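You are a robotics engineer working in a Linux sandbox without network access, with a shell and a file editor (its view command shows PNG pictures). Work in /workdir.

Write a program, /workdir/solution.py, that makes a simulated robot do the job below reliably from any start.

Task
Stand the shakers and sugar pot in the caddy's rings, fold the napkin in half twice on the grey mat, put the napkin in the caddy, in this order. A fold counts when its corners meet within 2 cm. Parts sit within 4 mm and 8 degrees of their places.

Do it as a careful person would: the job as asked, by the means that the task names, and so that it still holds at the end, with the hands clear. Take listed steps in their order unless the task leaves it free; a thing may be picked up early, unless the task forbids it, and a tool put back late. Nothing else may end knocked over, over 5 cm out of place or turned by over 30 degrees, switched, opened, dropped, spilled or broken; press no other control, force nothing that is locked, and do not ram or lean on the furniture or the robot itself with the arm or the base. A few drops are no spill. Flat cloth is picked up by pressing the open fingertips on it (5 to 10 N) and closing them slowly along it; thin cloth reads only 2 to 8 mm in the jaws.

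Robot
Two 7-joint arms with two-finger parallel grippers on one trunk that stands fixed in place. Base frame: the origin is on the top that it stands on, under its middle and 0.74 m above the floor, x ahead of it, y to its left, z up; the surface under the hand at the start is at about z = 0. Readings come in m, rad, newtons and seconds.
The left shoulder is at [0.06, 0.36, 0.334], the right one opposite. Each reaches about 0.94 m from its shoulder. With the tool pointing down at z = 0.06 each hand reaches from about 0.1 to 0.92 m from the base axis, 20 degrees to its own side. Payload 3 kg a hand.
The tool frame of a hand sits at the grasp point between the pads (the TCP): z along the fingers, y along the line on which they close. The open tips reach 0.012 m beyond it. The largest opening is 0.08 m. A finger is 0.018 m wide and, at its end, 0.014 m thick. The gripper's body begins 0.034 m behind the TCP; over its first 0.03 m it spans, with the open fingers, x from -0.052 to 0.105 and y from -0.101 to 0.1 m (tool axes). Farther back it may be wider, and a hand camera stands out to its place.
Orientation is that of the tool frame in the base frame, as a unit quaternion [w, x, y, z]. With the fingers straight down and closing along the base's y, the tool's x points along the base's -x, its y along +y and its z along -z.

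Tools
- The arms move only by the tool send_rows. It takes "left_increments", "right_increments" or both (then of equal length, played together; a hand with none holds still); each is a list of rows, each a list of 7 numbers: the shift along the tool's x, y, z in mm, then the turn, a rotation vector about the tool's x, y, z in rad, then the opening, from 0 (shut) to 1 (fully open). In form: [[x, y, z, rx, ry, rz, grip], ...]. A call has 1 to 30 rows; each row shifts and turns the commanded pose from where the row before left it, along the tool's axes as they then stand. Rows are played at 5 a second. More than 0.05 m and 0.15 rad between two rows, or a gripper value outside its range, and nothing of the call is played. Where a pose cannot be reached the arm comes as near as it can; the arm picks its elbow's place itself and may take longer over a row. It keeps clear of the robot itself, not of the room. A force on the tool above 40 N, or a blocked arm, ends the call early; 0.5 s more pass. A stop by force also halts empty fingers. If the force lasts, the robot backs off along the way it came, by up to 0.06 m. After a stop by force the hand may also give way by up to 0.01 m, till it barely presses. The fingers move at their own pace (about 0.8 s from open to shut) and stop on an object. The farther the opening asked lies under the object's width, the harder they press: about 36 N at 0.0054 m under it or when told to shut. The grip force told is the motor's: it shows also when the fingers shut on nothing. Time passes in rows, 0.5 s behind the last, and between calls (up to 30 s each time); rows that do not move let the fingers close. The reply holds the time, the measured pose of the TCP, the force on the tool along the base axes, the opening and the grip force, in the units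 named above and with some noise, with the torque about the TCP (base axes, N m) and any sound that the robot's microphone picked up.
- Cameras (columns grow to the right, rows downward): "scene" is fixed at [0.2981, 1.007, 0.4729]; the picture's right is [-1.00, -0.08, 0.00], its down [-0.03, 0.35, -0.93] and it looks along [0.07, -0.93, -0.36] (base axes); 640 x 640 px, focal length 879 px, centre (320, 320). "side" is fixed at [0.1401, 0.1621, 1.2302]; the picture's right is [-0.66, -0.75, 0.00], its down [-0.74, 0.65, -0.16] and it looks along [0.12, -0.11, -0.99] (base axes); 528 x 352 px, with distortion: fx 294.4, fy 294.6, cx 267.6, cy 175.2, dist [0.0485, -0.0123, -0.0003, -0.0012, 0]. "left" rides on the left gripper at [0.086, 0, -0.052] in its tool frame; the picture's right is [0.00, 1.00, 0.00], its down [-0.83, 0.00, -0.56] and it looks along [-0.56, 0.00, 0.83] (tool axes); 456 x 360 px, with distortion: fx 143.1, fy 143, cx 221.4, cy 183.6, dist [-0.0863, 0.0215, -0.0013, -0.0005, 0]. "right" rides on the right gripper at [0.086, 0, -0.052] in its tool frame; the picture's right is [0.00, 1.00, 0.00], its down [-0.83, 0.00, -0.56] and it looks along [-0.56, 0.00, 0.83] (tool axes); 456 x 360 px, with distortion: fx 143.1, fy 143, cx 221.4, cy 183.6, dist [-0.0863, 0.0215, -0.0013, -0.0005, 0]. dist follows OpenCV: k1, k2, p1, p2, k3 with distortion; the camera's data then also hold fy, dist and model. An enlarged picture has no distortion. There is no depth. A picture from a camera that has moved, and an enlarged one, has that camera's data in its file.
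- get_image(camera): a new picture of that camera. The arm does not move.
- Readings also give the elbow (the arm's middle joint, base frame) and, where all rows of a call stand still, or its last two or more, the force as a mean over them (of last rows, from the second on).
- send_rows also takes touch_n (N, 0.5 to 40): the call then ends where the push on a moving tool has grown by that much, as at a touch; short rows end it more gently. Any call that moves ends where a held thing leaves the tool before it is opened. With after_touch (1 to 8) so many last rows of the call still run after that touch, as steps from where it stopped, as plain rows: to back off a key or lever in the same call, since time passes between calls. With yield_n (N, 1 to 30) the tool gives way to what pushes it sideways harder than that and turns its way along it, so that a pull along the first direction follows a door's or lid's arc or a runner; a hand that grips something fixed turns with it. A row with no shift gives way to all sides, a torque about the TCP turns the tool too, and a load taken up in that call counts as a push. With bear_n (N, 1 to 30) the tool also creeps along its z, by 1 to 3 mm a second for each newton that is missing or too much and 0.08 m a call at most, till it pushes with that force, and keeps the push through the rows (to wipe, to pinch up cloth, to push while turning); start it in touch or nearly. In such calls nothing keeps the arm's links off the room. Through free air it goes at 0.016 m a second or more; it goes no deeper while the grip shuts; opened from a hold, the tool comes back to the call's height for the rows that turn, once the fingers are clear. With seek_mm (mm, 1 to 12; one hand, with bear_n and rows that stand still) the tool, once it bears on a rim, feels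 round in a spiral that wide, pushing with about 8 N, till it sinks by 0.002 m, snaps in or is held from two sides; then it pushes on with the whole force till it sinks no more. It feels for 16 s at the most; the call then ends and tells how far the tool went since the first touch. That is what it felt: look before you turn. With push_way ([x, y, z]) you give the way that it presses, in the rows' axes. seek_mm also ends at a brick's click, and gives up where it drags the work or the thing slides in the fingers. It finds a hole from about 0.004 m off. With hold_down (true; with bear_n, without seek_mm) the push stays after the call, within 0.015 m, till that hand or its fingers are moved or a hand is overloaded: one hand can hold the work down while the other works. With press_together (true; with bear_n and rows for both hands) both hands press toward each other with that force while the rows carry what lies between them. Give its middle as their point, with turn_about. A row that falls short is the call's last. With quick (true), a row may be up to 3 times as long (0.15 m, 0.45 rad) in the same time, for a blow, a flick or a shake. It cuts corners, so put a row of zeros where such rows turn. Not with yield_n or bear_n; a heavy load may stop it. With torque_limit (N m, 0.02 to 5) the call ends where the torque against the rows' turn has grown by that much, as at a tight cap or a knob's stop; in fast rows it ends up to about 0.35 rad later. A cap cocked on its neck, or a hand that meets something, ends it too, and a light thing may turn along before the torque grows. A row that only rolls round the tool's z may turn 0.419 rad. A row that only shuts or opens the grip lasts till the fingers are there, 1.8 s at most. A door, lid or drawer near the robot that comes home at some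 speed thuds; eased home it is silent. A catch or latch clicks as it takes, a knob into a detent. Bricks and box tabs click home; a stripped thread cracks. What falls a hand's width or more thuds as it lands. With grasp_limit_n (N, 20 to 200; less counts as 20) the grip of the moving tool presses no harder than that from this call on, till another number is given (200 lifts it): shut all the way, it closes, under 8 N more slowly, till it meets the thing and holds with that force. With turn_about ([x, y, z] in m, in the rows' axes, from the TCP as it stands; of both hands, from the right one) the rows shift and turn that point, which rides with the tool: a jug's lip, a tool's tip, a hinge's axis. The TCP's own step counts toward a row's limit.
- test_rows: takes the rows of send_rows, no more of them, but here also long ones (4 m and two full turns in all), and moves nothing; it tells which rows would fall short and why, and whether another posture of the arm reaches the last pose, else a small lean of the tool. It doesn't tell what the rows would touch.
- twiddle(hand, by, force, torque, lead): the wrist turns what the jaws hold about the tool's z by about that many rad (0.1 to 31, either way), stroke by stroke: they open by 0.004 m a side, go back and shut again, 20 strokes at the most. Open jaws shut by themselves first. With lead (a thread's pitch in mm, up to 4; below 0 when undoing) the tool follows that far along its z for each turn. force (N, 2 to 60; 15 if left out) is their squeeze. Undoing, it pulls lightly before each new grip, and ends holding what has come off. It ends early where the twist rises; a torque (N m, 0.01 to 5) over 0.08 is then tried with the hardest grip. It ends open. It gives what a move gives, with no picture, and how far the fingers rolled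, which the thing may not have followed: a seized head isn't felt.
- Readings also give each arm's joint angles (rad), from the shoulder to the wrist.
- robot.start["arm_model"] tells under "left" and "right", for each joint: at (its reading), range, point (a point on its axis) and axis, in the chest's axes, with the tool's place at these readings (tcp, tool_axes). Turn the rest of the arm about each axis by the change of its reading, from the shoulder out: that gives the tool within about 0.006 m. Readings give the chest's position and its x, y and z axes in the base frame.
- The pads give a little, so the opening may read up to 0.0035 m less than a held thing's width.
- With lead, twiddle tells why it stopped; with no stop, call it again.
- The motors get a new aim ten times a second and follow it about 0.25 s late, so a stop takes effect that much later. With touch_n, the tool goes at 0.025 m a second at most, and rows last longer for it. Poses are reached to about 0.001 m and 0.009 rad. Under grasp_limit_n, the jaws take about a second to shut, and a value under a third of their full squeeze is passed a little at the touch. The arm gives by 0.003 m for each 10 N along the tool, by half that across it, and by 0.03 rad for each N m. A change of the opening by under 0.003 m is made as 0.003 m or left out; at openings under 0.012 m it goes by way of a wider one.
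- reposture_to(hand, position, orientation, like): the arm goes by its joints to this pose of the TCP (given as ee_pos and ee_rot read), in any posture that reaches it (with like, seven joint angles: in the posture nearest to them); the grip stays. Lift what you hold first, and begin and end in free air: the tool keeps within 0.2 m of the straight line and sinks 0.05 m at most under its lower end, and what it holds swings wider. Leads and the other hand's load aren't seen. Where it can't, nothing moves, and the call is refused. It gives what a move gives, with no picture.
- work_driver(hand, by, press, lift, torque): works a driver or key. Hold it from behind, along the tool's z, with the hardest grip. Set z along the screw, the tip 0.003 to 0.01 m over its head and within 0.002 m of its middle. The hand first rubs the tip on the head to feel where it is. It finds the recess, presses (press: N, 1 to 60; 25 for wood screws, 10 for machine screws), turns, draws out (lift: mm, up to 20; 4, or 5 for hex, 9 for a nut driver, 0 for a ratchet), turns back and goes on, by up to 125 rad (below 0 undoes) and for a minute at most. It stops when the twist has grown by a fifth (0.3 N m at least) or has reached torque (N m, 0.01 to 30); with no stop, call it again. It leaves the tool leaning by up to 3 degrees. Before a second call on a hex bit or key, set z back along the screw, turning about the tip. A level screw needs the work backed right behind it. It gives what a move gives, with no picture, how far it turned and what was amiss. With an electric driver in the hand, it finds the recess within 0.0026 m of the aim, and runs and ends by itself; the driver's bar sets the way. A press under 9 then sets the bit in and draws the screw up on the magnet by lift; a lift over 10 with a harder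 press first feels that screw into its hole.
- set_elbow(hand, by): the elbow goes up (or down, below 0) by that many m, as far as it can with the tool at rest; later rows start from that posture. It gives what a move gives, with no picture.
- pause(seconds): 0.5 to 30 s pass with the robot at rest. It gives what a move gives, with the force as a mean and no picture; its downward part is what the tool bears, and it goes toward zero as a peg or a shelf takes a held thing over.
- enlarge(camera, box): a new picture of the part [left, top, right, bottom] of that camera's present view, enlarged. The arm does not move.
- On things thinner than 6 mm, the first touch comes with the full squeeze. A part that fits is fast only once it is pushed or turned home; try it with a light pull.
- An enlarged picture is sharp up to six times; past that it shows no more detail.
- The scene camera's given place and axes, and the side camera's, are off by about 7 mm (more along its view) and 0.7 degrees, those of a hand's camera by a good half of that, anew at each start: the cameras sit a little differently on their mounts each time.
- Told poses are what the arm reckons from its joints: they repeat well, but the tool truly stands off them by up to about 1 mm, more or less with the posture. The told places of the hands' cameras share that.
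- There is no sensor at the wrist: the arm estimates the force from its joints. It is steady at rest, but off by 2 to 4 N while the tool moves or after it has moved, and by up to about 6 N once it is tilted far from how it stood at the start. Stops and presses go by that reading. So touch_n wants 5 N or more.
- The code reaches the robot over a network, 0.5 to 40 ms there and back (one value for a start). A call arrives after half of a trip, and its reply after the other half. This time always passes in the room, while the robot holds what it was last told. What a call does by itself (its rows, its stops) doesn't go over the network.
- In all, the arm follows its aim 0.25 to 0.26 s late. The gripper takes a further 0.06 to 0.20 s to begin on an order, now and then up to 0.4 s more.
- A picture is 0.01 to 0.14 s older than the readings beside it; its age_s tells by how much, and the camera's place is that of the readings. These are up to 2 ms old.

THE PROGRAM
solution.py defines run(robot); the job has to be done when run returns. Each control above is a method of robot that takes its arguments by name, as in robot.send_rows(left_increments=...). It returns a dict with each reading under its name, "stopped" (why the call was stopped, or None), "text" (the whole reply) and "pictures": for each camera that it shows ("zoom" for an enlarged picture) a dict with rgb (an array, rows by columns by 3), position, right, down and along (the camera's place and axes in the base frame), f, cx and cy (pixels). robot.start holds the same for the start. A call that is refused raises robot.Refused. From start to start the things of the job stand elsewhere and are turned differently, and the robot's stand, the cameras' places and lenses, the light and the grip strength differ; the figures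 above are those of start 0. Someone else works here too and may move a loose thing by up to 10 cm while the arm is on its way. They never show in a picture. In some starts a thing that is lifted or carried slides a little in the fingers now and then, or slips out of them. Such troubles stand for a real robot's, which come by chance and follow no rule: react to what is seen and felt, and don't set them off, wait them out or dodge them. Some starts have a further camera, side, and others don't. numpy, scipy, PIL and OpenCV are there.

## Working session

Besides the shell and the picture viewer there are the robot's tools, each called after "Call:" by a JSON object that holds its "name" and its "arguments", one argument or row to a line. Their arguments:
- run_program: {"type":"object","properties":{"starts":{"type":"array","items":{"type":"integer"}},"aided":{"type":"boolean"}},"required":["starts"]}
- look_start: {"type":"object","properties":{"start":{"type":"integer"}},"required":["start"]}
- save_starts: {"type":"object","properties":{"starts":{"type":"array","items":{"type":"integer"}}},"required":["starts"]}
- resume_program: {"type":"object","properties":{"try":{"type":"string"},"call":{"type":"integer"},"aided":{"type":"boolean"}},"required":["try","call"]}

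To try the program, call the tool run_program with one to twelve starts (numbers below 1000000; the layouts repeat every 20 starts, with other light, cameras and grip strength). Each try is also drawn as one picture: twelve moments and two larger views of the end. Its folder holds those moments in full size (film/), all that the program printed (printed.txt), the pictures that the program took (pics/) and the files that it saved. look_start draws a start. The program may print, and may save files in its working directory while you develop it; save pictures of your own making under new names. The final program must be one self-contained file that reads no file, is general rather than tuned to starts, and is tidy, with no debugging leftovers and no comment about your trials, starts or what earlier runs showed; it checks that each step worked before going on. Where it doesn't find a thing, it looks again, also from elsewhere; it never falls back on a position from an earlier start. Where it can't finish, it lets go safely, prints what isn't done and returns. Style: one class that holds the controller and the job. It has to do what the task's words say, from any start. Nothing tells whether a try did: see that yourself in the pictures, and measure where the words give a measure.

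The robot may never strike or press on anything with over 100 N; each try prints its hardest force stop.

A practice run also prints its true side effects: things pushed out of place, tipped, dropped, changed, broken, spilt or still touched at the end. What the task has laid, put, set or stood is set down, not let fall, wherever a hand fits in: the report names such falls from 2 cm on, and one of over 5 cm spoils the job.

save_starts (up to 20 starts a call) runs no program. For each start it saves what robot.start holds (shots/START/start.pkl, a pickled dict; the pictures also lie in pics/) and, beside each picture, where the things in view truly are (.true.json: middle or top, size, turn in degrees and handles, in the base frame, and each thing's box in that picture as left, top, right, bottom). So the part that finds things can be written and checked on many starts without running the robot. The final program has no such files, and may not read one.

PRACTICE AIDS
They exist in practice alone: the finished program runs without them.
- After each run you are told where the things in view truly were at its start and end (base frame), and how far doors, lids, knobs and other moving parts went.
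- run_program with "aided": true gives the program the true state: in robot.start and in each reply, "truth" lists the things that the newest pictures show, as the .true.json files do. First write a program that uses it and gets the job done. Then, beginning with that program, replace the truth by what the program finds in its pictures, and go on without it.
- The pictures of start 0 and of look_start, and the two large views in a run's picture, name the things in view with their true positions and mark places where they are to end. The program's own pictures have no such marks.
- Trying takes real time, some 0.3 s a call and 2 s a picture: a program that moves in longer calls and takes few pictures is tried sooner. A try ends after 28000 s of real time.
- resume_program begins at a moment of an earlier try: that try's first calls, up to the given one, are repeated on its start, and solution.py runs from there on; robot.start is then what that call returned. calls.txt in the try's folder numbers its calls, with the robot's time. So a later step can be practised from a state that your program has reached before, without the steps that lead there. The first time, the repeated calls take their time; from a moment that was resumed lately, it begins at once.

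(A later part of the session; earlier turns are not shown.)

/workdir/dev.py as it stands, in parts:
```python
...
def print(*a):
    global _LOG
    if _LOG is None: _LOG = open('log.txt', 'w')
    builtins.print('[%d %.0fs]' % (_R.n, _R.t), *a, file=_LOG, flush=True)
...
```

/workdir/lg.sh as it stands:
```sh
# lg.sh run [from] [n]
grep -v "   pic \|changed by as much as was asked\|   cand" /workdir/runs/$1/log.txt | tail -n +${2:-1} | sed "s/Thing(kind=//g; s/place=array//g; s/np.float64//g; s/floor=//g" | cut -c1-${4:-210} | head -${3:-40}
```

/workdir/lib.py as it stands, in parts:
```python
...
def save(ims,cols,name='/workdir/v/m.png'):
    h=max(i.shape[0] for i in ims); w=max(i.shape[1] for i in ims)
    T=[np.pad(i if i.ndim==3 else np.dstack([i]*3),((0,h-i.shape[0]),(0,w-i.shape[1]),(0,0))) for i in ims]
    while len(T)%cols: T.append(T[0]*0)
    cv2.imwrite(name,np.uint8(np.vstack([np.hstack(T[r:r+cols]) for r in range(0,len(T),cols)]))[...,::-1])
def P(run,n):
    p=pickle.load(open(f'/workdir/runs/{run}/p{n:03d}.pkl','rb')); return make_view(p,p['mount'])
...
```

```bash
cd /workdir && cat src/80_napkin.py; cat dev.py; cat e.py
```

```text
    # ------------------------------------------------------------ handling cloth

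    def on_mat(self, ahead, from_left):
        """The place on the mat that lies so far ahead of its middle and so far in from its left edge."""
        return in_frame(self.mat, (ahead, self.mat[4] / 2 - from_left))

    def see_napkin(self):
        """The outline of the whole napkin, from above."""
        self.park("left")
        centres = [self.on_mat(0.02, 0.2), self.on_mat(-0.1, -0.1), self.on_mat(-0.05, -0.25), self.on_mat(0.02, 0.38)]
        if self.napkin is not None:
            centres.insert(0, self.napkin)
        for centre in centres:
            half = 0.27
            for _ in range(2):
                stand = np.clip(centre, self.on_mat(-0.03, 0.33), [self.on_mat(0.04, 0.0)[0], self.caddy[1]])
                view = self.look_from_above("right", centre, half, stand - centre + [0.05, 0.0], top=0.02)
                mask = hide_caddy(view, cloth_mask(view), self.caddy)
                outline = outline_of(view, mask, 0.002)
                if outline is None or area_of(outline) < 0.1 * NAPKIN ** 2:
                    break
                pixels = project(view, at(outline, 0.002))
                if pixels.min() > 3 and np.all(pixels.max(0) < np.array(mask.shape[::-1]) - 4):
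                    self.napkin = outline.mean(0)
                    return outline
                centre, half = outline.mean(0), 0.33
        raise RuntimeError("the napkin wasn't found")

    def edge_grip(self, hand, corner, way, backs, flap=FLAP):
        """A grip beside a corner, on the edge that leaves it anticlockwise (way 1) or clockwise (-1); None if none.

        The back of the hand faces along that edge (back 1) or the other way (-1).
        """
        along, inward = turned(corner.inward, -way * np.pi / 4), turned(corner.inward, way * np.pi / 4)
        place = corner.point + MARGIN * along + flap * inward
        position = at(place - inward * PINCH_OPENING / 2, 0.016)
        if length(position[:2] - self.shoulder[hand][:2]) < 0.37:
            return None
        for pitch in (0.0, 0.25, -0.2):
            for back in backs:
                rotation = pointing_down(heading(back * along), pitch)
                points = position + rotation.apply(hand_points(PINCH_OPENING))
                if self.reaches(hand, position, rotation) and clearance(points, self.posts(None), self.fence()) > 0.003:
                    return Grip(place, inward, rotation)
        return None

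    def pinch(self, grips, layers=1):
        """Scoop up an edge with each hand: the inner fingertip stays on the cloth while the outer one closes."""
        starts = {hand: grip.place - grip.inward * PINCH_OPENING / 2 for hand, grip in grips.items()}
        rotations = {hand: leaning(grip.rotation, 0.02 * layers, -grip.inward) for hand, grip in grips.items()}
        if len(grips) == 2:
            self.settle_at("right", at(starts["right"], 0.18), rotations["right"], PINCH_OPENING)
            self.travel("left", at(starts["left"], 0.1), rotations["left"], PINCH_OPENING, 0.13)
        else:
            for hand in grips:
                self.travel(hand, at(starts[hand], 0.07), rotations[hand], PINCH_OPENING, 0.13)
        low = TIP_HEIGHT + LAYER * layers
        self.move({hand: [(at(starts[hand], low + z),) for z in (0.04, 0.02, 0.008, 0.004, 0.002)] for hand in grips})
        self.move({hand: [(None,)] * 3 + [(self.position(hand) + at(grip.inward, 0.0) * part * PINCH_OPENING / 2,
                                           None, (1 - part) * PINCH_OPENING) for part in np.arange(1, 9) / 8]
                   for hand, grip in grips.items()}, bear_n=7, grasp_limit_n=200)
        self.move({hand: [(self.position(hand) + z * UP,) for z in (0.006, 0.014)] for hand in grips})
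        print("pinch", [(self.position(hand), self.width(hand)) for hand in grips])
        if not all(self.holds_cloth(hand) for hand in grips):
            raise RuntimeError("the napkin's edge wasn't caught")

    def holds_cloth(self, hand):
        return self.opening[hand] == 0 and self.width(hand) > 0.0006

    def release(self, hands, onward, floor):
        """Open the fingers, and with the rear one stroke the pinched flap onward, flat on what lies floor high."""
        places = {hand: self.position(hand)[:2] for hand in hands}

        def ahead(hand, far, z):
            return at(places[hand] + far * onward, TIP_HEIGHT + floor + z)

        self.move({hand: [(None, None, 0.008), (None, None, 0.024), (ahead(hand, 0.02, 0.005), None, 0.06), (None,), (None,)] for hand in hands}, 0.03)
        if len(hands) == 2: trueK(self, "opened")
        self.move({hand: [(ahead(hand, 0.02 + 0.024 * part, 0.002), None, 0.06 - 0.046 * part) for part in np.arange(1, 7) / 6]
                   + [(None,), (ahead(hand, 0.044, 0.012),), (ahead(hand, 0.044, 0.04),)] for hand in hands}, 0.03)

    def leave_napkin(self):
        """Lift the hands from the cloth; the left one backs out from under the right arm as it rises."""
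        self.move({hand: [(at(self.position(hand)[:2] + [0.0, aside], z),)]
                   for hand, aside, z in (("left", 0.12, 0.15), ("right", 0.0, 0.2))})

    # ------------------------------------------------------------ spreading the napkin

    def drag_onto_mat(self, corners):
        """Pull the napkin by one corner across the mat."""
        goal = self.on_mat(0.12, 0.4)
        for corner in sorted(corners, key=lambda c: c.inward @ unit(goal - c.point) - c.merit):
            for hand, way in ((hand, way) for hand in HANDS[::-1] for way in (1, -1)):
                grip = self.edge_grip(hand, corner, way, (1, -1))
                if grip:
                    end = goal if hand == "right" else self.on_mat(0.02, 0.3)
                    self.park(OTHER[hand])
                    self.pinch({hand: grip})
                    onward = unit(end - grip.place)
                    yaw = yaw_of(grip.rotation) + wrap(2 * (heading(onward) - heading(grip.inward))) / 2
                    if not self.reaches(hand, at(end, 0.02), pointing_down(yaw)):
                        yaw = yaw_of(grip.rotation)
                    self.move({hand: [(at(grip.place + 0.03 * onward, 0.06),),
                                      (at(end - 0.03 * onward, 0.05), pointing_down(yaw)), (at(end, 0.022),)]}, 0.03)
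                    self.release([hand], onward, LAYER)
                    self.napkin = end - 0.2 * onward
                    return
        raise RuntimeError("no corner of the napkin can be reached")

    def corner_pair(self, corners, rim, avoid):
        """Grips for both hands at the two corners likeliest to be neighbours; None if there are none."""
        pairs = []
        for first in corners:
            for second in corners:
                span = length(second.point - first.point)
                way = 1 if (second.index - first.index) % rim < rim / 2 else -1
                if 0.23 < span < NAPKIN + 0.035 and unit(second.point - first.point) @ unit([1.0, -1.0]) > -0.35:
                    grips = {"left": self.edge_grip("left", first, way, (1,)),
                             "right": self.edge_grip("right", second, -way, (-1,))}
                    again = sum(length(c.point - place) < 0.06 for c in (first, second) for place in avoid)
                    if all(grips.values()):
                        pairs.append((first.merit + second.merit + 3 * min(span, NAPKIN) - 0.35 * again, grips))
        return max(pairs, key=lambda pair: pair[0])[1] if pairs else None

    def lane(self, far):
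        """The middle of the napkin's width where it is laid out, far in from the mat's left edge."""
        return self.on_mat(max(np.clip(0.445 - self.mat[0], -0.05, 0.045), 0.43 - self.mat[0]), far)

    def carry(self, stations, *arguments, **options):
        """Take both hands through stations: their middle, height, span from left to right hand, and lean apart."""
        def pose(side, middle, z, span, lean):
            rotation = None if lean is None else leaning(pointing_down(heading(span)), lean * (0.85 - 0.15 * side),
                                                         -side * left_of(span))
            return at(middle + side * span / 2, z), rotation

        return self.move({hand: [pose(side, *station) for station in stations] for hand, side in zip(HANDS, (-1, 1))},
                         *arguments, **options)

    def hang(self, grips, layers):
        """Lift the napkin by two corners and pull it taut over the mat's left edge. Returns the hands' span."""
        self.pinch(grips, layers)
        across, start = direction(self.mat[2]), self.lane(0.02)
        span = grips["right"].place - grips["left"].place
        middle, width = grips["left"].place + span / 2, min(length(span), NAPKIN - 0.045) - 0.003
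        aside = middle + [0.0, max(0.0, start[1] - 0.07 - grips["left"].place[1])]
        self.carry([(middle, 0.05, span, None), (aside, 0.18, span, None),
                    ((aside + start) / 2, 0.28, width * unit(unit(span) + across), 0.2),
                    (start, 0.37, width * across, 0.35)], 0.035)
        self.carry([(start, 0.37, (NAPKIN - 0.02) * across, None)], touch_n=5)
        span = (length(self.position("right") - self.position("left")) - 0.004) * across
        print("span", span, [self.reading[hand + "_ft_force"] for hand in HANDS])
        return span

    def lay_out(self, span):
        """Lay the hanging napkin out over the mat from left to right, and let go."""
        end = min(0.335, self.lane(0.0)[1] - self.shoulder["right"][1] - 0.01)
        self.carry([(self.lane(far), z, span, lean) for far, z, lean in
                    ((0.0, 0.35, 0.35), (0.03, 0.315, 0.35), (0.11, 0.27, 0.35), (0.24, 0.12, 0.15),
                     (end - 0.025, 0.05, 0.0), (end, 0.02, 0.0))], 0.03)
        self.release(HANDS, -left_of(unit(span)), LAYER)
        self.napkin = self.lane(0.2)
        self.leave_napkin()

    # ------------------------------------------------------------ folding

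    def corner_near(self, hand, place):
        """The napkin's best corner near a place, as a hand sees it from where it is; None if there is none."""
        view = self.look(hand, place, 0.1)
        outline = outline_of(view, hide_caddy(view, cloth_mask(view), self.caddy), LAYER)
        corners = [] if outline is None else [c for c in corners_of(outline) if length(c.point - place) < 0.06]
        return max(corners, key=lambda corner: corner.merit, default=None)

    def lay_edge(self, target, side, floor, pitches):
        """Bring the held edge down, from the top of its arc, on the ends of the target edge, and let go."""
        ends = edge_grips(target, side, pitches, -FLAP)
        self.move({hand: [(at(end.place - back * end.inward, z), end.rotation) for back, z in
                          ((0.06, 0.095), (0.015, 0.04), (0.0, TIP_HEIGHT + floor + 0.005))]
                   for hand, end in ends.items()}, 0.015)
        trueK(self, "laid")
        self.release(HANDS, ends["left"].inward, floor)
        self.leave_napkin()

    def fold_hanging(self, span):
        """Trail the hanging napkin's lower half onto the mat and lay the held edge back on the free one.

        Returns False, with the napkin hanging again, if its free corners don't lie well.
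        """
        self.carry([(self.lane(far), z, span, lean) for far, z, lean in ((0.1, 0.36, 0.5), (0.315, 0.355, 0.5))], 0.03)
        trueK(self, "hang")
        self.carry([(self.lane(far), z, span, lean) for far, z, lean in
                    ((0.285, 0.315, 0.5), (0.185, 0.28, 0.45), (0.02, 0.2, 0.2), (-0.01, 0.115, 0.0),
                     (0.035, 0.125, 0.0), (0.075, 0.12, 0.0))], 0.025)
        expected = [self.lane(0.21) + side * unit(span) * NAPKIN / 2 for side in (-1, 1)]
        corners = [self.corner_near(hand, place) for hand, place in zip(HANDS, expected)]
        print("free", [c and ((c.point * 1000).round(), round(c.merit, 2)) for c in corners])
        trueK(self, "mid", False)
        if None in corners or min(c.merit for c in corners) < 0.3 or length(corners[0].point - corners[1].point) < 0.31:
            self.carry([(self.lane(0.04), 0.37, span, 0.35)], 0.03)
            return False
        self.lay_edge([corner.point for corner in corners], -1, 2 * LAYER, (0.0, 0.0))
        self.napkin = self.lane(0.12)
        return True

    def fold_again(self, corners):
        """Fold the far end of the halved napkin onto its near end."""
        edge, target, pitches = corners[[2, 1]], corners[[3, 0]], (-0.1, -0.1)
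        grips, ends = edge_grips(edge, -1, pitches), edge_grips(target, -1, pitches, -FLAP)
        self.pinch(grips, 2)
        trueK(self, "held")
        self.move({hand: [(at(grip.place + part * (ends[hand].place - grip.place), z), grip.rotation)
                          for part, z in ((0.02, 0.03), (0.35, 0.115), (0.6, 0.12))] for hand, grip in grips.items()}, 0.015)
        self.lay_edge(target, -1, 4 * LAYER, pitches)
        self.napkin = target.mean(0) + [0.08, 0.0]


# ================= dev harness
import pickle, time, builtins, traceback, sys
np.set_printoptions(precision=4, suppress=True, linewidth=220)
_LOG = None
_R = None
def print(*a):
    global _LOG
    if _LOG is None: _LOG = open('log.txt', 'w')
    builtins.print('[%d %.0fs]' % (_R.n, _R.t), *a, file=_LOG, flush=True)
def say(*a): builtins.print(*a)
class Proxy:
    def __init__(s, robot):
        global _R
        _R = s; s.r = robot; s.start = robot.start; s.Refused = robot.Refused; s.n = 0; s.t = 0; s.truth = robot.start.get('truth'); s.job = None
    def __getattr__(s, name):
        f = getattr(s.r, name)
        def call(**k):
            r = f(**k); s.n += 1; s.t = r.get('t', s.t)
            if r.get('truth'): s.truth = r['truth']
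            if name != 'test_rows':
                extra = [l for l in r['text'].split('\n') if l and not l.startswith(('left_', 'right_', 'chest', 't:', 'left joints', 'right joints', 'stops so far', 'zoom', 'picture'))]
                if extra and name not in ('enlarge', 'get_image'): print('   >>', sys._getframe(2).f_code.co_name, ' | '.join(extra)[:230])
            elif 'fall short' in r['text']: print('   test', r['text'][:110])
            for cam, p in r.get('pictures', {}).items():
                j = s.job
                pickle.dump({**p, 'truth': r.get('truth'), 'hand': k.get('camera'), 'mount': j.mount.get(k.get('camera'), np.zeros(6)), 'mat': j.mat, 'caddy': j.caddy,
                             'poses': {h: (j.position(h), j.rotation(h).as_matrix(), j.width(h)) for h in HANDS}}, open('p%03d.pkl' % s.n, 'wb'))
                print('   pic', k.get('camera'), sys._getframe(2).f_code.co_name)
            return r
        return call
def begin(robot, state=None):
    """state: folder of an earlier try, when resuming"""
    P = Proxy(robot)
    if state:
        st = pickle.load(open(state + '/state.pkl', 'rb')); P.start = pickle.load(open(state + '/start.pkl', 'rb'))
    job = CaddyJob(P); P.job = job
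    if state:
        job.__dict__.update(st); job.reading = P.pause(seconds=0.5)
        job.opening = {h: (job.width(h) if job.width(h) > 0.008 else 0.0) for h in HANDS}
    pickle.dump({k: v for k, v in P.start.items()}, open('start.pkl', 'wb'))
    return job
def keep(job):
    pickle.dump({k: v for k, v in job.__dict__.items() if k not in ('robot', 'reading', 'opening', 'lens')}, open('state.pkl', 'wb')); print('KEEP')
def guarded(f):
    def run(robot):
        try: f(robot)
        except Exception:
            print(traceback.format_exc()); say('EXC', traceback.format_exc()[-300:])
    return run
def trueK(job, tag, look=True):
    T = _R.r.get_image(camera='side').get('truth') if look else _R.truth
    if look: _R.n += 1
    for t in T or []:
        if t['name'] == 'napkin':
            K = np.array(t['own_corners']); g = [round(length(K[i] - K[j]) * 1000) for i, j in ((0,1),(2,3),(0,3),(1,2),(0,2),(1,3))]
            print('K', tag, (K * 1000).round().astype(int).tolist(), 'open', t['lies_open'], 'top', t['top_z'], 'gaps', g); return K
def skip_things(job):
    job.find_workplace(); job.locate_caddy(); job.filled = {0, 1, 2}
@guarded
def run(robot):
    job=begin(robot,'/workdir/runs/032_start1'); A=np.array
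    P={h:job.position(h)[:2] for h in HANDS}; u=A([0,-1.0]); say(P)
    def K(tag):
        k=trueK(job,tag); say(tag,(k*1000).round().astype(int).tolist())
    def pics():
        for h in HANDS: job.look(h,P[h]+0.015*u,0.045,0.03)
    def ahead(h,far,z,side=0): return at(P[h]+far*u+[side*(1 if h=='right' else -1),0],TIP_HEIGHT+0.004+z)
    K('laid'); pics()
    job.move({h:[(None,None,0.008),(None,None,0.024),(ahead(h,0.02,0.005),None,0.06),(None,),(None,)] for h in HANDS},0.03); K('opened'); pics()
    job.move({h:[(ahead(h,0.02+0.024*p,0.002),None,0.06-0.046*p) for p in np.arange(1,7)/6]+[(None,)] for h in HANDS},0.03); K('swept'); pics()
    job.move({h:[(ahead(h,0.044,0.012),),(ahead(h,0.044,0.03),),(ahead(h,0.0,0.03),None,0.06),(None,)] for h in HANDS},0.03); K('up'); pics()
    job.move({h:[(ahead(h,-0.02,0.03,0.01),None,0.0),(None,),(None,),(ahead(h,-0.02,0.002,0.01),),(ahead(h,0.06,0.0,0.01),),(ahead(h,0.06,0.03,0.01),),(ahead(h,0,0.03),None,0.06),(None,)] for h in HANDS},0.008); K('iron'); pics()
```

```bash
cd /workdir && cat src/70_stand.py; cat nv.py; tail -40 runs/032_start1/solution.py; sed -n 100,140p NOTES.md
```

```text
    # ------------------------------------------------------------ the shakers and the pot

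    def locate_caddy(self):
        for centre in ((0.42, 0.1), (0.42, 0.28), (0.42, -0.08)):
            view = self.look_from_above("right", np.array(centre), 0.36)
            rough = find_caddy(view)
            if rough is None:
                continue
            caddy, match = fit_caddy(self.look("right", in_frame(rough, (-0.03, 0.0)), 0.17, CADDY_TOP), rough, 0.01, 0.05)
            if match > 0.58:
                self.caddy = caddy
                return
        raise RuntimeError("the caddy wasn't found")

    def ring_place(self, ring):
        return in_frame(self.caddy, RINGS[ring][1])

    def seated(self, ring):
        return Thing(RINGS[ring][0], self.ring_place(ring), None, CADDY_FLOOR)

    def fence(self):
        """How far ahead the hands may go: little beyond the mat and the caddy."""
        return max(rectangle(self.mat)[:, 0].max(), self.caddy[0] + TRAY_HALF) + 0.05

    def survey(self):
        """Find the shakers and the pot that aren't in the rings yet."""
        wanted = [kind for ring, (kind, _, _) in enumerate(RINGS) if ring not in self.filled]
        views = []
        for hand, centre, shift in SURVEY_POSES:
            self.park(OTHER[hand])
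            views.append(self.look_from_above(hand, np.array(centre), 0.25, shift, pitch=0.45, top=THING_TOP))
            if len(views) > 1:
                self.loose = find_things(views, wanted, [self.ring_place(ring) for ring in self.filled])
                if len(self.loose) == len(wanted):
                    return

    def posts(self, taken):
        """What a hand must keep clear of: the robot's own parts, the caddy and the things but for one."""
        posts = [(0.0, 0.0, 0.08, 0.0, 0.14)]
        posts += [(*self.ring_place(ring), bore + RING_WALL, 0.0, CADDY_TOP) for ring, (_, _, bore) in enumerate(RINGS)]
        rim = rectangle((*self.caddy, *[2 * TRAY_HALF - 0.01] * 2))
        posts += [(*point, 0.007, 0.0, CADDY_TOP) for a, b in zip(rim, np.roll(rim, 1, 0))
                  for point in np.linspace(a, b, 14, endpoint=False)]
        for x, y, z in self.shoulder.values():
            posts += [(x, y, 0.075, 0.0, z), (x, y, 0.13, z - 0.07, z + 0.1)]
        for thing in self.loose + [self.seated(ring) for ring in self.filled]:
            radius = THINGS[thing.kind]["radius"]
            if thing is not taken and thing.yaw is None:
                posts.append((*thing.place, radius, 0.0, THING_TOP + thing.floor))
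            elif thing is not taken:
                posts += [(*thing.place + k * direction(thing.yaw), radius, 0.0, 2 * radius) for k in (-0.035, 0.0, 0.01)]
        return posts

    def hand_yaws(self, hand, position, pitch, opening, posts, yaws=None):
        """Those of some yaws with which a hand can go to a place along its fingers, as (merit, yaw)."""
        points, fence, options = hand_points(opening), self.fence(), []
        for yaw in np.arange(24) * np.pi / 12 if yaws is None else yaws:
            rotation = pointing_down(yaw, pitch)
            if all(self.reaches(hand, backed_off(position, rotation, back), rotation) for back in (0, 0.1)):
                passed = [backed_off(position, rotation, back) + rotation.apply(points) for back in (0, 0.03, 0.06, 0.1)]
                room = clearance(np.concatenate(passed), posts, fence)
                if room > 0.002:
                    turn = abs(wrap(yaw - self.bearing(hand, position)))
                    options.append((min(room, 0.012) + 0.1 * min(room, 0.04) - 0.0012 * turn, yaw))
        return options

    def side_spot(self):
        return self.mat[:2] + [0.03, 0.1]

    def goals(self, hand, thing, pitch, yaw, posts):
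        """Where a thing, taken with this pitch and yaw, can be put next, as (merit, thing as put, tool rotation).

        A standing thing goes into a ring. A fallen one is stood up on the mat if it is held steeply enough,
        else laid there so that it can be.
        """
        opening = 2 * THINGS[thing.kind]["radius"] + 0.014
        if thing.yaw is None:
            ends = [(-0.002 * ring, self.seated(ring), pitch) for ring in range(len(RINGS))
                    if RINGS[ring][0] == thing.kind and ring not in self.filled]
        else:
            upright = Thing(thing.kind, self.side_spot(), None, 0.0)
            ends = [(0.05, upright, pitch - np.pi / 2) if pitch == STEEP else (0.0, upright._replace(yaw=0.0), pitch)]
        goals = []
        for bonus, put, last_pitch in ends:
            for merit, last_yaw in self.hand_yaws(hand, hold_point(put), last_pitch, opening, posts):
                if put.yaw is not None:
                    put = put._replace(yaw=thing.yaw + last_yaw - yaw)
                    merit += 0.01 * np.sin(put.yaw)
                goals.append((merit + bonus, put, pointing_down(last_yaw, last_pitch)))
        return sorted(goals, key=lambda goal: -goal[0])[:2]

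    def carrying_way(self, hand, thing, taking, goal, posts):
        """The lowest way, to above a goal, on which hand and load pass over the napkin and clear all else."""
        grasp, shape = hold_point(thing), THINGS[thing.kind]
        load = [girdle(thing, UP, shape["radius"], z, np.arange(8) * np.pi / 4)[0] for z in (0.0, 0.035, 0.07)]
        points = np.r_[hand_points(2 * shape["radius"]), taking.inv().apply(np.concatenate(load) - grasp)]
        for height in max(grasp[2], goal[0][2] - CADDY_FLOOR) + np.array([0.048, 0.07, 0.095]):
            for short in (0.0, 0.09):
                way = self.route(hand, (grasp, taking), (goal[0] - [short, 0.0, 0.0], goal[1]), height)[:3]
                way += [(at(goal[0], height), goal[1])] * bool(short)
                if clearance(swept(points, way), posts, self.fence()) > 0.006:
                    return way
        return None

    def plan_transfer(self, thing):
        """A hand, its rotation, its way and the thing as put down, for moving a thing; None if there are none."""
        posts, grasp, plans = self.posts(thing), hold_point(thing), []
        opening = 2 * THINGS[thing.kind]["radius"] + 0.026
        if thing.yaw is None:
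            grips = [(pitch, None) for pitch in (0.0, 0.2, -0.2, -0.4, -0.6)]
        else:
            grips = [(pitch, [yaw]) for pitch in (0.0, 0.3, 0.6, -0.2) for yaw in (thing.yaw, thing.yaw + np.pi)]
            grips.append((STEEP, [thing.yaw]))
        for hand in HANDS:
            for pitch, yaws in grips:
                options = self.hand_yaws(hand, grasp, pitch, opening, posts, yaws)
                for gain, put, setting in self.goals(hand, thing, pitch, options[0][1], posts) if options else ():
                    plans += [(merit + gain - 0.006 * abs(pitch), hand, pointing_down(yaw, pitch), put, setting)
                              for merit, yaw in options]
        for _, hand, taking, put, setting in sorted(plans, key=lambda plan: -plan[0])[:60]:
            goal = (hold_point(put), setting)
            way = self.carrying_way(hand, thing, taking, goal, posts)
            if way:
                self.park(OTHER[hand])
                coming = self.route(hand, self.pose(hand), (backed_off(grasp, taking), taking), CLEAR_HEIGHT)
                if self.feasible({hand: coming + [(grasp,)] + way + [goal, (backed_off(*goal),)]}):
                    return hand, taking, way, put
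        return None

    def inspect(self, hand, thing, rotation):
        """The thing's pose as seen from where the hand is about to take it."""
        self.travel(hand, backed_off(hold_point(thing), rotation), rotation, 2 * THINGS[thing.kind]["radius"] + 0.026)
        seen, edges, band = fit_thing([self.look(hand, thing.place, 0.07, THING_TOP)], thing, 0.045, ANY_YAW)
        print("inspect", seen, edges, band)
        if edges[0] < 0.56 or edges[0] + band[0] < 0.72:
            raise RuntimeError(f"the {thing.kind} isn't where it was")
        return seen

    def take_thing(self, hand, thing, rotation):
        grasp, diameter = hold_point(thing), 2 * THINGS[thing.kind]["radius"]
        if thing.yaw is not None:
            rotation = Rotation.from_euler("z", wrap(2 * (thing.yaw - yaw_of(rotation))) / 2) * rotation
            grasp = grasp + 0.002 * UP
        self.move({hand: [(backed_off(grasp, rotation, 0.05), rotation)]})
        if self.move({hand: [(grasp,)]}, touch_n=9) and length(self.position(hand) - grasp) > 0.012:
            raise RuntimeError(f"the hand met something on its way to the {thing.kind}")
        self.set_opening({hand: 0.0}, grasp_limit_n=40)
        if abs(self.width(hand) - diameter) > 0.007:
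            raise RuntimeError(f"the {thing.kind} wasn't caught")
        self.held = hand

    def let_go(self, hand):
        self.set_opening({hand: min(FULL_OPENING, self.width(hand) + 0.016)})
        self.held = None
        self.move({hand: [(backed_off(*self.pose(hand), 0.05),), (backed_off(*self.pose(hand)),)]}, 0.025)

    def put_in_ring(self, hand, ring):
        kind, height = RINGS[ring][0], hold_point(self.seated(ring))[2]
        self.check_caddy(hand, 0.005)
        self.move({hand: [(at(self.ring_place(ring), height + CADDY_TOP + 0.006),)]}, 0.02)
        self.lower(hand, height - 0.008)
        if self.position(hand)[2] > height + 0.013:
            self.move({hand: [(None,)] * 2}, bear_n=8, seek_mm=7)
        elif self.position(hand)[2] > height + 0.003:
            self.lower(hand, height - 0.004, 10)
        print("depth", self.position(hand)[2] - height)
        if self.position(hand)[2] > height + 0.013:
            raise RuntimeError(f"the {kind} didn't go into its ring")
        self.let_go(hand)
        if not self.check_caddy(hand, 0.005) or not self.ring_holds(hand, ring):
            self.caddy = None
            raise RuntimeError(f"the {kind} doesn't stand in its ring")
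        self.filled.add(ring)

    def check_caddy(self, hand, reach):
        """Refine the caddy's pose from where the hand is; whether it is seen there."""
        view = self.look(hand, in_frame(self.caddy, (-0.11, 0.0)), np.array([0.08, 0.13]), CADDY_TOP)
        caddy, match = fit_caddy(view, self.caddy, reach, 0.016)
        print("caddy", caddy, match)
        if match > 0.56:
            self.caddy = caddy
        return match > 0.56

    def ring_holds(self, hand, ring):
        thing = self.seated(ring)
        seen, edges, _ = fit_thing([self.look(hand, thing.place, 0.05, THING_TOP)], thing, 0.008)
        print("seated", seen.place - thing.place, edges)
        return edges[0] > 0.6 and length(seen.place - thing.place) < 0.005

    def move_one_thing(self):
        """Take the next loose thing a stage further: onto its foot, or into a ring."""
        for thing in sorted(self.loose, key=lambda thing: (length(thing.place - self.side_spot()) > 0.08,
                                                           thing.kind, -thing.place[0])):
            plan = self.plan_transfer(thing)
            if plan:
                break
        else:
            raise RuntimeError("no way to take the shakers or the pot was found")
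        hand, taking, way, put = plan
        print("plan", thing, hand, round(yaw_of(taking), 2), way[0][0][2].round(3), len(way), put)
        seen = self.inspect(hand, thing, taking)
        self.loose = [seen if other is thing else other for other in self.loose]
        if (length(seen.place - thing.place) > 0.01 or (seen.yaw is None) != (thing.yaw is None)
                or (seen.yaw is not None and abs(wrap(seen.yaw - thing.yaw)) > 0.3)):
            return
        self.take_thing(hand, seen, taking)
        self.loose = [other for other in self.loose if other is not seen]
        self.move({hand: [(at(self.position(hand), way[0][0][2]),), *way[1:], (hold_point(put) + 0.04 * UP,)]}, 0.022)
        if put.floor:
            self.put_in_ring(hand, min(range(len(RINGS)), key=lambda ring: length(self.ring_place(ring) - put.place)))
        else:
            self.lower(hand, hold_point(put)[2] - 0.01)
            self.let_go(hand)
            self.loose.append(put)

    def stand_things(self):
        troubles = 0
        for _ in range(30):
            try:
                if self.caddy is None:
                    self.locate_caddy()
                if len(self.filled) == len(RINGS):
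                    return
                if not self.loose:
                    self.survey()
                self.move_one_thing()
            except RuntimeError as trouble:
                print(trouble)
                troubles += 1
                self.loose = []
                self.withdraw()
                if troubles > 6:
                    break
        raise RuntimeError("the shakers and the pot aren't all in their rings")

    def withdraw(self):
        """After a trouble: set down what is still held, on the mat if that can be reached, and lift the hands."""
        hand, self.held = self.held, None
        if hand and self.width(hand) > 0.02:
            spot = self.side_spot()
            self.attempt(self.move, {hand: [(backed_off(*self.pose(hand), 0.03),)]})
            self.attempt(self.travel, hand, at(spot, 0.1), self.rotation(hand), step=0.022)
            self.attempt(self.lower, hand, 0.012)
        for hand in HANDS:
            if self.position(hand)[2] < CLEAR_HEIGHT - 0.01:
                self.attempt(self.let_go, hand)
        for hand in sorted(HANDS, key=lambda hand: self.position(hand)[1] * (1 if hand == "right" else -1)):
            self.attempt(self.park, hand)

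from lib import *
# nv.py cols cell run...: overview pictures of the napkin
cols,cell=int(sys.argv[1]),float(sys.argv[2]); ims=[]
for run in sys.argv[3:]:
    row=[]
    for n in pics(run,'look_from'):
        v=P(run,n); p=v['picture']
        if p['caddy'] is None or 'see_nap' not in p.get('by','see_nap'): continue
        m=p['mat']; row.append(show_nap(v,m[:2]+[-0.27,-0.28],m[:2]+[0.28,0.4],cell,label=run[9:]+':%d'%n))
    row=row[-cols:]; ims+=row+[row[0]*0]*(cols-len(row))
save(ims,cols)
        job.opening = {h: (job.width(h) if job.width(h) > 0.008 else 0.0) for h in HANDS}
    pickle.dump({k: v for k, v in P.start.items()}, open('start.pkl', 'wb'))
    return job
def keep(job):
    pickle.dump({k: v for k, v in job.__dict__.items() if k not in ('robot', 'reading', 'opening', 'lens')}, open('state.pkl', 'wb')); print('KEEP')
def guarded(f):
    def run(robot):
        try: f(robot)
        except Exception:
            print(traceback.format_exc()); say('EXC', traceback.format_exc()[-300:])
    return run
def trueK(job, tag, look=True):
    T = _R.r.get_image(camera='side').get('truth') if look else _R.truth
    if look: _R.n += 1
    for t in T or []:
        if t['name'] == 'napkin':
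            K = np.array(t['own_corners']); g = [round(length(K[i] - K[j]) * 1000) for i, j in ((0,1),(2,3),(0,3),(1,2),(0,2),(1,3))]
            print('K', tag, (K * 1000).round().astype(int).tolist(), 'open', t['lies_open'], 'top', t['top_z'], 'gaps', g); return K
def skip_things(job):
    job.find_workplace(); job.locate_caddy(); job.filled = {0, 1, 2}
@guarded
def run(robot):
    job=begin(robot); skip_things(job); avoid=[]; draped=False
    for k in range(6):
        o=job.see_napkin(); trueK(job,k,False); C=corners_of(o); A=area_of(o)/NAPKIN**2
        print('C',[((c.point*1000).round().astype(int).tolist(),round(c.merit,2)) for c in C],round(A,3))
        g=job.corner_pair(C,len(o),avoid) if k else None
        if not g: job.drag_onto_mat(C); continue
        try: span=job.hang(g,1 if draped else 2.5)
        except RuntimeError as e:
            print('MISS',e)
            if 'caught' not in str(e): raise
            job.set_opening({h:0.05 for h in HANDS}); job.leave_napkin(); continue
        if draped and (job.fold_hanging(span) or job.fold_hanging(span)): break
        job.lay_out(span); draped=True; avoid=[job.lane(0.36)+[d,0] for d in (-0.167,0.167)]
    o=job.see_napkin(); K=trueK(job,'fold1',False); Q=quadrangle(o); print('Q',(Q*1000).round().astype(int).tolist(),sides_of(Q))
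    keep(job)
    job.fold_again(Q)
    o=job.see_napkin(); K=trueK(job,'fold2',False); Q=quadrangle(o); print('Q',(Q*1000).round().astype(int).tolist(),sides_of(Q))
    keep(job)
```

```bash
cd /workdir && cat kin.py lib.py; ls runs | tail -30; ls runs/033_start1; cat runs/033_start1/printed.txt | cut -c1-250
```

```text
import numpy as np,pickle
from scipy.spatial.transform import Rotation as Rot
from scipy.optimize import least_squares
S=pickle.load(open('/workdir/shots/0/start.pkl','rb'))
def fk(h,q,pts=False):
    m=S['arm_model'][h]; R=np.eye(3); t=np.zeros(3); P=[]
    for i in range(7):
        a=np.array(m['axis'][i]);a=a/np.linalg.norm(a);p=np.array(m['point'][i])
        P.append(R@p+t+[0,0,.334])
        Ri=Rot.from_rotvec(a*(q[i]-m['at'][i])).as_matrix()
        t=R@(p-Ri@p)+t; R=R@Ri
    p=R@np.array(m['tcp'])+t+[0,0,.334]; Rt=R@np.array(m['tool_axes']).T
    return (p,Rt,P) if pts else (p,Rt)
def down(yaw=0.0, pitch=0.0,roll=0):
    return (Rot.from_euler('z',yaw)*Rot.from_euler('y',pitch)*Rot.from_euler('x',roll)).as_matrix()@np.diag([-1.,1,-1])
def ik(h,p,R,q0=None):
    m=S['arm_model'][h]; lo,hi=np.array(m['range']).T
    if q0 is None:
        az=np.arctan2(p[1]-m['point'][0][1],p[0]-.06)
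        q0=np.array([az*m['axis'][0][2],0.3,0,2.0,0,0.8,0.])
    def f(q):
        pp,RR=fk(h,q); return np.r_[pp-p,0.2*Rot.from_matrix(RR@R.T).as_rotvec(),1e-4*(q-q0)]
    r=least_squares(f,np.clip(q0,lo+1e-3,hi-1e-3),bounds=(lo,hi),max_nfev=60)
    return r.x,np.linalg.norm(r.fun[:6])
if __name__=='__main__':
    for h in('left','right'):
        print(h)
        for x in (0.15,0.2,0.25,0.3,0.4,0.5,0.6):
            print(x,' '.join('%3d'%(1000*ik(h,np.array([x,y,0.012]),down())[1]) for y in np.arange(0.2,-0.6,-0.05)))
        print('y  ',' '.join('%3d'%round(100*y) for y in np.arange(0.2,-0.6,-0.05)))
import glob,pickle,time,sys,json
for f in sorted(glob.glob('/workdir/src/[0-4]*.py')): exec(compile(open(f).read(),f,'exec'))
np.set_printoptions(precision=2,suppress=True,linewidth=200)
M18=pickle.load(open('/workdir/mounts018.pkl','rb'))
def V18(s,n):
    d=f'runs/018_start{s}'; p=pickle.load(open(f'/workdir/{d}/{n}.pkl','rb')); return make_view(p,M18[d][p['hand']])
def top(v,lo,hi,cell,z=0.0): return np.uint8(np.nan_to_num(sample(v['rgb'],project(v,at(floor_grid(lo,hi,cell),z)))))
def save(ims,cols,name='/workdir/v/m.png'):
    h=max(i.shape[0] for i in ims); w=max(i.shape[1] for i in ims)
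    T=[np.pad(i if i.ndim==3 else np.dstack([i]*3),((0,h-i.shape[0]),(0,w-i.shape[1]),(0,0))) for i in ims]
    while len(T)%cols: T.append(T[0]*0)
    cv2.imwrite(name,np.uint8(np.vstack([np.hstack(T[r:r+cols]) for r in range(0,len(T),cols)]))[...,::-1])
def P(run,n):
    p=pickle.load(open(f'/workdir/runs/{run}/p{n:03d}.pkl','rb')); return make_view(p,p['mount'])
def pics(run,tag=''):
    import re
    return [int(re.match(r'\[(\d+)',l).group(1)) for l in open(f'/workdir/runs/{run}/log.txt') if '   pic ' in l and tag in l]
def show_nap(v,lo,hi,cell=0.0012,z=0.002,hide=True,label=''):
    m=cloth_mask(v)
    if hide and v['picture'].get('caddy') is not None: m=hide_caddy(v,m,v['picture']['caddy'])
    o=outline_of(v,m,z); im=top(v,lo,hi,cell,z).copy()
    px=lambda p:(int(round((p[1]-lo[1])/cell)),int(round((p[0]-lo[0])/cell)))
    if o is not None:
        for p in o[::4]: cv2.circle(im,px(p),0,(255,0,0),-1)
        for c in corners_of(o):
            cv2.line(im,px(c.point),px(c.point+0.02*c.inward),(0,0,255),1); cv2.putText(im,'%d'%(100*c.merit),px(c.point-0.012*c.inward+[0.005,-0.01]),0,.4,(0,255,255))
        label+=' %.2f'%(area_of(o)/NAPKIN**2)
    for t in v['picture'].get('truth') or []:
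        if t['name']=='napkin':
            for k in t['own_corners']: cv2.circle(im,px(k),2,(255,0,255),-1)
    cv2.putText(im,label,(3,12),0,.45,(255,255,255)); return im
023_start18
023_start4
023_start5
023_start6
023_start7
023_start8
024_start11
024_start14
024_start8
025_start1
025_start13
025_start5
026_start1
027_start1
028_start1
028_start13
028_start2
028_start5
029_start1
030_start1
030_start13
030_start2
030_start5
031_start1
032_start1
032_start13
032_start2
032_start5
032_start7
033_start1
calls.txt
film
film.png
log.txt
p003.pkl
p004.pkl
p007.pkl
p008.pkl
p011.pkl
p012.pkl
p015.pkl
p016.pkl
p020.pkl
p021.pkl
pics
printed.txt
solution.py
start.pkl
{'left': array([ 0.317 , -0.2007]), 'right': array([ 0.6019, -0.201 ])}
laid [[298, -200, 8], [621, -201, 10], [621, -235, 1], [308, -230, 1]]
opened [[294, -210, 17], [621, -209, 18], [622, -235, 1], [299, -231, 1]]
swept [[297, -244, 9], [622, -229, 5], [622, -235, 1], [295, -231, 3]]
up [[295, -235, 17], [622, -221, 16], [622, -235, 1], [295, -231, 2]]
iron [[296, -238, 15], [622, -221, 16], [622, -235, 1], [295, -231, 2]]
```

```bash
cd /workdir && cat > t.py <<'EOF'
from lib import *
ims=[]
for n in (3,7,11,15,20,4,8,12,16,21):
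    v=P('033_start1',n); im=np.uint8(v['rgb']); s=330/max(im.shape[:2]); ims.append(cv2.resize(im,None,fx=s,fy=s))
save(ims,5)
EOF
python3 t.py
```

```text
(no output)
```

View /workdir/v/m.png

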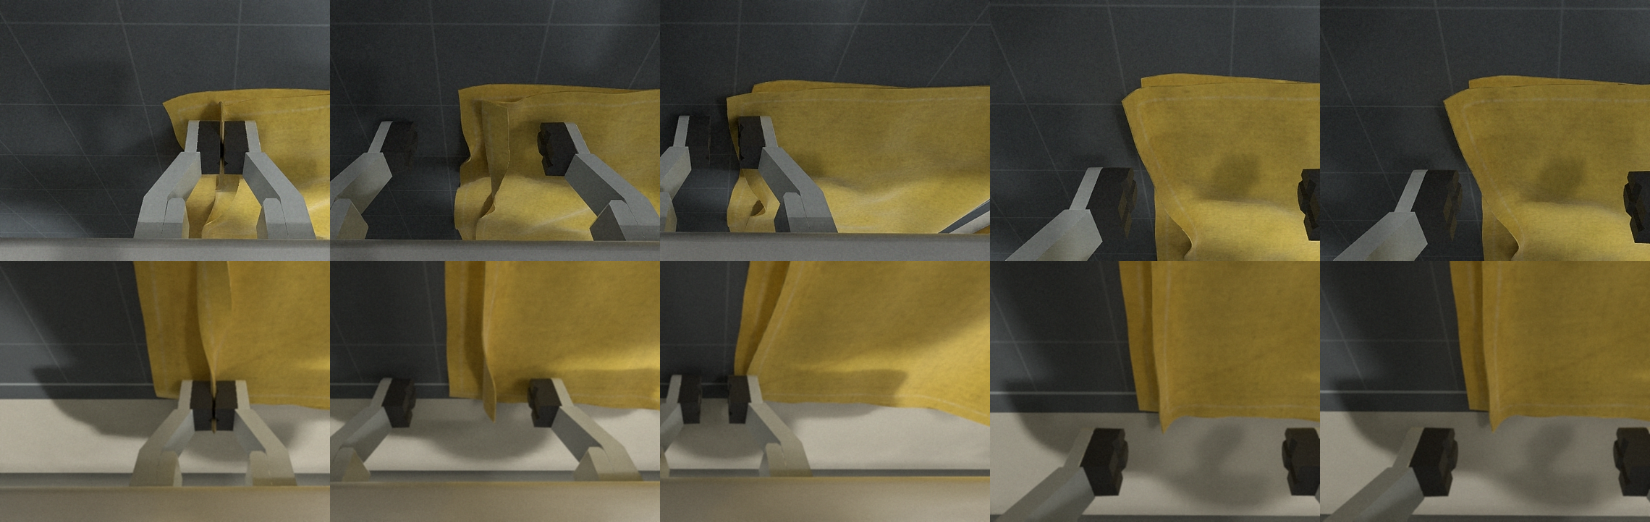

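```bash
cd /workdir && sh lg.sh 032_start2 1 40 260; echo; sh lg.sh 032_start13 1 60 230 | tail -32; tail -22 runs/032_start13/calls.txt | cut -c1-150
```

```text
[23 40s] K 0 [[219, 187, 1], [190, 31, 1], [351, 22, 1], [353, 205, 1]] open 0.3 top 0.043 gaps [159, 183, 135, 161, 211, 238]
[23 40s] C [([193, 33], (0.46)), ([257, 6], (0.11)), ([376, 32], (0.44)), ([373, 141], (0.18)), ([352, 200], (0.66)), ([200, 201], (0.2)), ([169, 180], (0.8))] 0.28
[27 48s] pinch [(array([0.3509, 0.0562, 0.0246]), 0.0078)]
[32 60s] K 1 [[299, -64, 5], [257, -393, 1], [506, -439, 1], [534, -118, 1]] open 0.79 top 0.023 gaps [332, 322, 241, 253, 428, 390]
[32 60s] C [([258, -390], (0.86)), ([544, -443], (0.63)), ([532, -121], (0.08)), ([299, -63], (0.79))] 0.773
[35 69s]    >> travel left hand out of reach, approached as far as the arm can: row 22 (row 22: the arm would meet the other arm; short by 0.043 m and 0.035 rad)
[35 69s] MISS an arm fell short of its aim
[35 69s] Traceback (most recent call last):
  File "solution.py", line 1233, in run
    try: f(robot)
         ~^^^^^^^
  File "solution.py", line 1254, in run
    try: span=job.hang(g,1 if draped else 2.5)
              ~~~~~~~~^^^^^^^^^^^^^^^^^^^^^^^^
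  File "solution.py", line 1113, in hang
    self.pinch(grips, layers)
    ~~~~~~~~~~^^^^^^^^^^^^^^^
  File "solution.py", line 1025, in pinch
    self.travel("left", at(starts["left"], 0.1), rotations["left"], PINCH_OPENING, 0.13)
    ~~~~~~~~~~~^^^^^^^^^^^^^^^^^^^^^^^^^^^^^^^^^^^^^^^^^^^^^^^^^^^^^^^^^^^^^^^^^^^^^^^^^
  File "solution.py", line 639, in travel
    self.move({hand: [up, (*across, opening), *down]}, step)
    ~~~~~~~~~^^^^^^^^^^^^^^^^^^^^^^^^^^^^^^^^^^^^^^^^^^^^^^^
  File "solution.py", line 619, in move
    raise RuntimeError("an arm fell short of its aim")
RuntimeError: an arm fell short of its aim


[48 100s] C [([286, -384], (0.0)), ([606, -412], (0.76)), ([632, -166], (0.79)), ([297, -110], (0.81))] 0.74
[53 112s] pinch [(array([ 0.3123, -0.1414,  0.0249]), 0.002), (array([ 0.6091, -0.1918,  0.0251]), 0.002)]
[55 117s] span [0.3045 0.0003] [[3.1, 0.6, -0.3], [-3.1, -3.2, 1.4]]
[57 120s] K hang [[259, -386, 342], [601, -376, 345], [595, -403, 38], [277, -428, 42]] open 0.14 top 0.357 gaps [342, 319, 303, 308, 453, 447]
[60 125s] free [(array([ 289., -287.]), (0.76)), (array([ 599., -272.]), (0.62))]
[60 125s] K mid [[258, -140, 106], [601, -139, 108], [601, -270, 1], [280, -270, 21]] open 0.57 top 0.121 gaps [343, 322, 157, 169, 382, 357]
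[62 128s] K laid [[286, -257, 9], [598, -242, 9], [601, -272, 1], [277, -276, 16]] open 0.51 top 0.025 gaps [312, 324, 22, 31, 315, 323]
[64 130s] K opened [[285, -262, 16], [598, -257, 18], [601, -274, 1], [275, -279, 11]] open 0.52 top 0.022 gaps [313, 326, 20, 24, 317, 324]
[69 142s] K fold1 [[288, -281, 16], [598, -266, 14], [601, -274, 1], [274, -280, 7]] open 0.52 top 0.021 gaps [310, 327, 17, 16, 313, 324]
[69 142s] Q [[273, -279], [600, -271], [615, -113], [266, -121]] [0.3273 0.1586 0.3491 0.1581]
[69 142s] KEEP
[71 150s]    >> travel stopped in row 20 (left hand): the force on the tool passed its limit at 60 N (the readings are from after the stop); the commanded pose is now the measured one
[71 150s] Traceback (most recent call last):
  File "solution.py", line 1233, in run
    try: f(robot)
         ~^^^^^^^
  File "solution.py", line 1263, in run
    job.fold_again(Q)
    ~~~~~~~~~~~~~~^^^
  File "solution.py", line 1180, in fold_again
    self.pinch(grips, 2)
    ~~~~~~~~~~^^^^^^^^^^
  File "solution.py", line 1025, in pinch
    self.travel("left", at(starts["left"], 0.1), rotations["left"], PINCH_OPENING, 0.13)
    ~~~~~~~~~~~^^^^^^^^^^^^^^^^^^^^^^^^^^^^^^^^^^^^^^^^^^^^^^^^^^^^^^^^^^^^^^^^^^^^^^^^^
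  File "solution.py", line 639, in travel
    self.move({hand: [up, (*across, opening), *down]}, step)
    ~~~~~~~~~^^^^^^^^^^^^^^^^^^^^^^^^^^^^^^^^^^^^^^^^^^^^^^^
  File "solution.py", line 617, in move
    raise RuntimeError(stopped)
RuntimeError: stopped in row 20 (left hand): the force on the tool passed its limit at 60 N (the readings are from after the stop); the commanded pose is now the measured one

50 106.9 s send_rows
51 108.9 s send_rows
52 111.6 s send_rows
53 112.5 s send_rows
54 115.7 s send_rows
55 117.1 s send_rows
56 119.8 s send_rows
57 119.8 s get_image
58 125.1 s send_rows
59 125.1 s enlarge
60 125.2 s enlarge
61 128.1 s send_rows
62 128.1 s get_image
63 130.4 s send_rows
64 130.4 s get_image
65 132.9 s send_rows
66 135.0 s send_rows
67 139.7 s send_rows
68 141.8 s send_rows
69 141.8 s enlarge
70 145.2 s send_rows
71 149.8 s send_rows
```

```bash
cd /workdir && ls runs/032_start2 runs/032_start2/film; tail -5 runs/032_start2/calls.txt; python3 -c "
from PIL import Image; im=Image.open('runs/032_start2/film.png'); print(im.size)"
```

```text
runs/032_start2:
calls.txt
film
film.png
log.txt
p003.pkl
p005.pkl
p007.pkl
p009.pkl
p013.pkl
p015.pkl
p018.pkl
p019.pkl
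p021.pkl
p023.pkl
p032.pkl
pics
printed.txt
solution.py
start.pkl

runs/032_start2/film:
00_0s.png
01_7s.png
02_12s.png
03_18s.png
04_25s.png
05_34s.png
06_40s.png
07_47s.png
08_53s.png
09_60s.png
10_69s.png
11_69s.png
31 59.5 s send_rows
32 59.6 s enlarge
33 61.8 s send_rows
34 63.7 s reposture_to
35 69.4 s send_rows
(1280, 1000)
```

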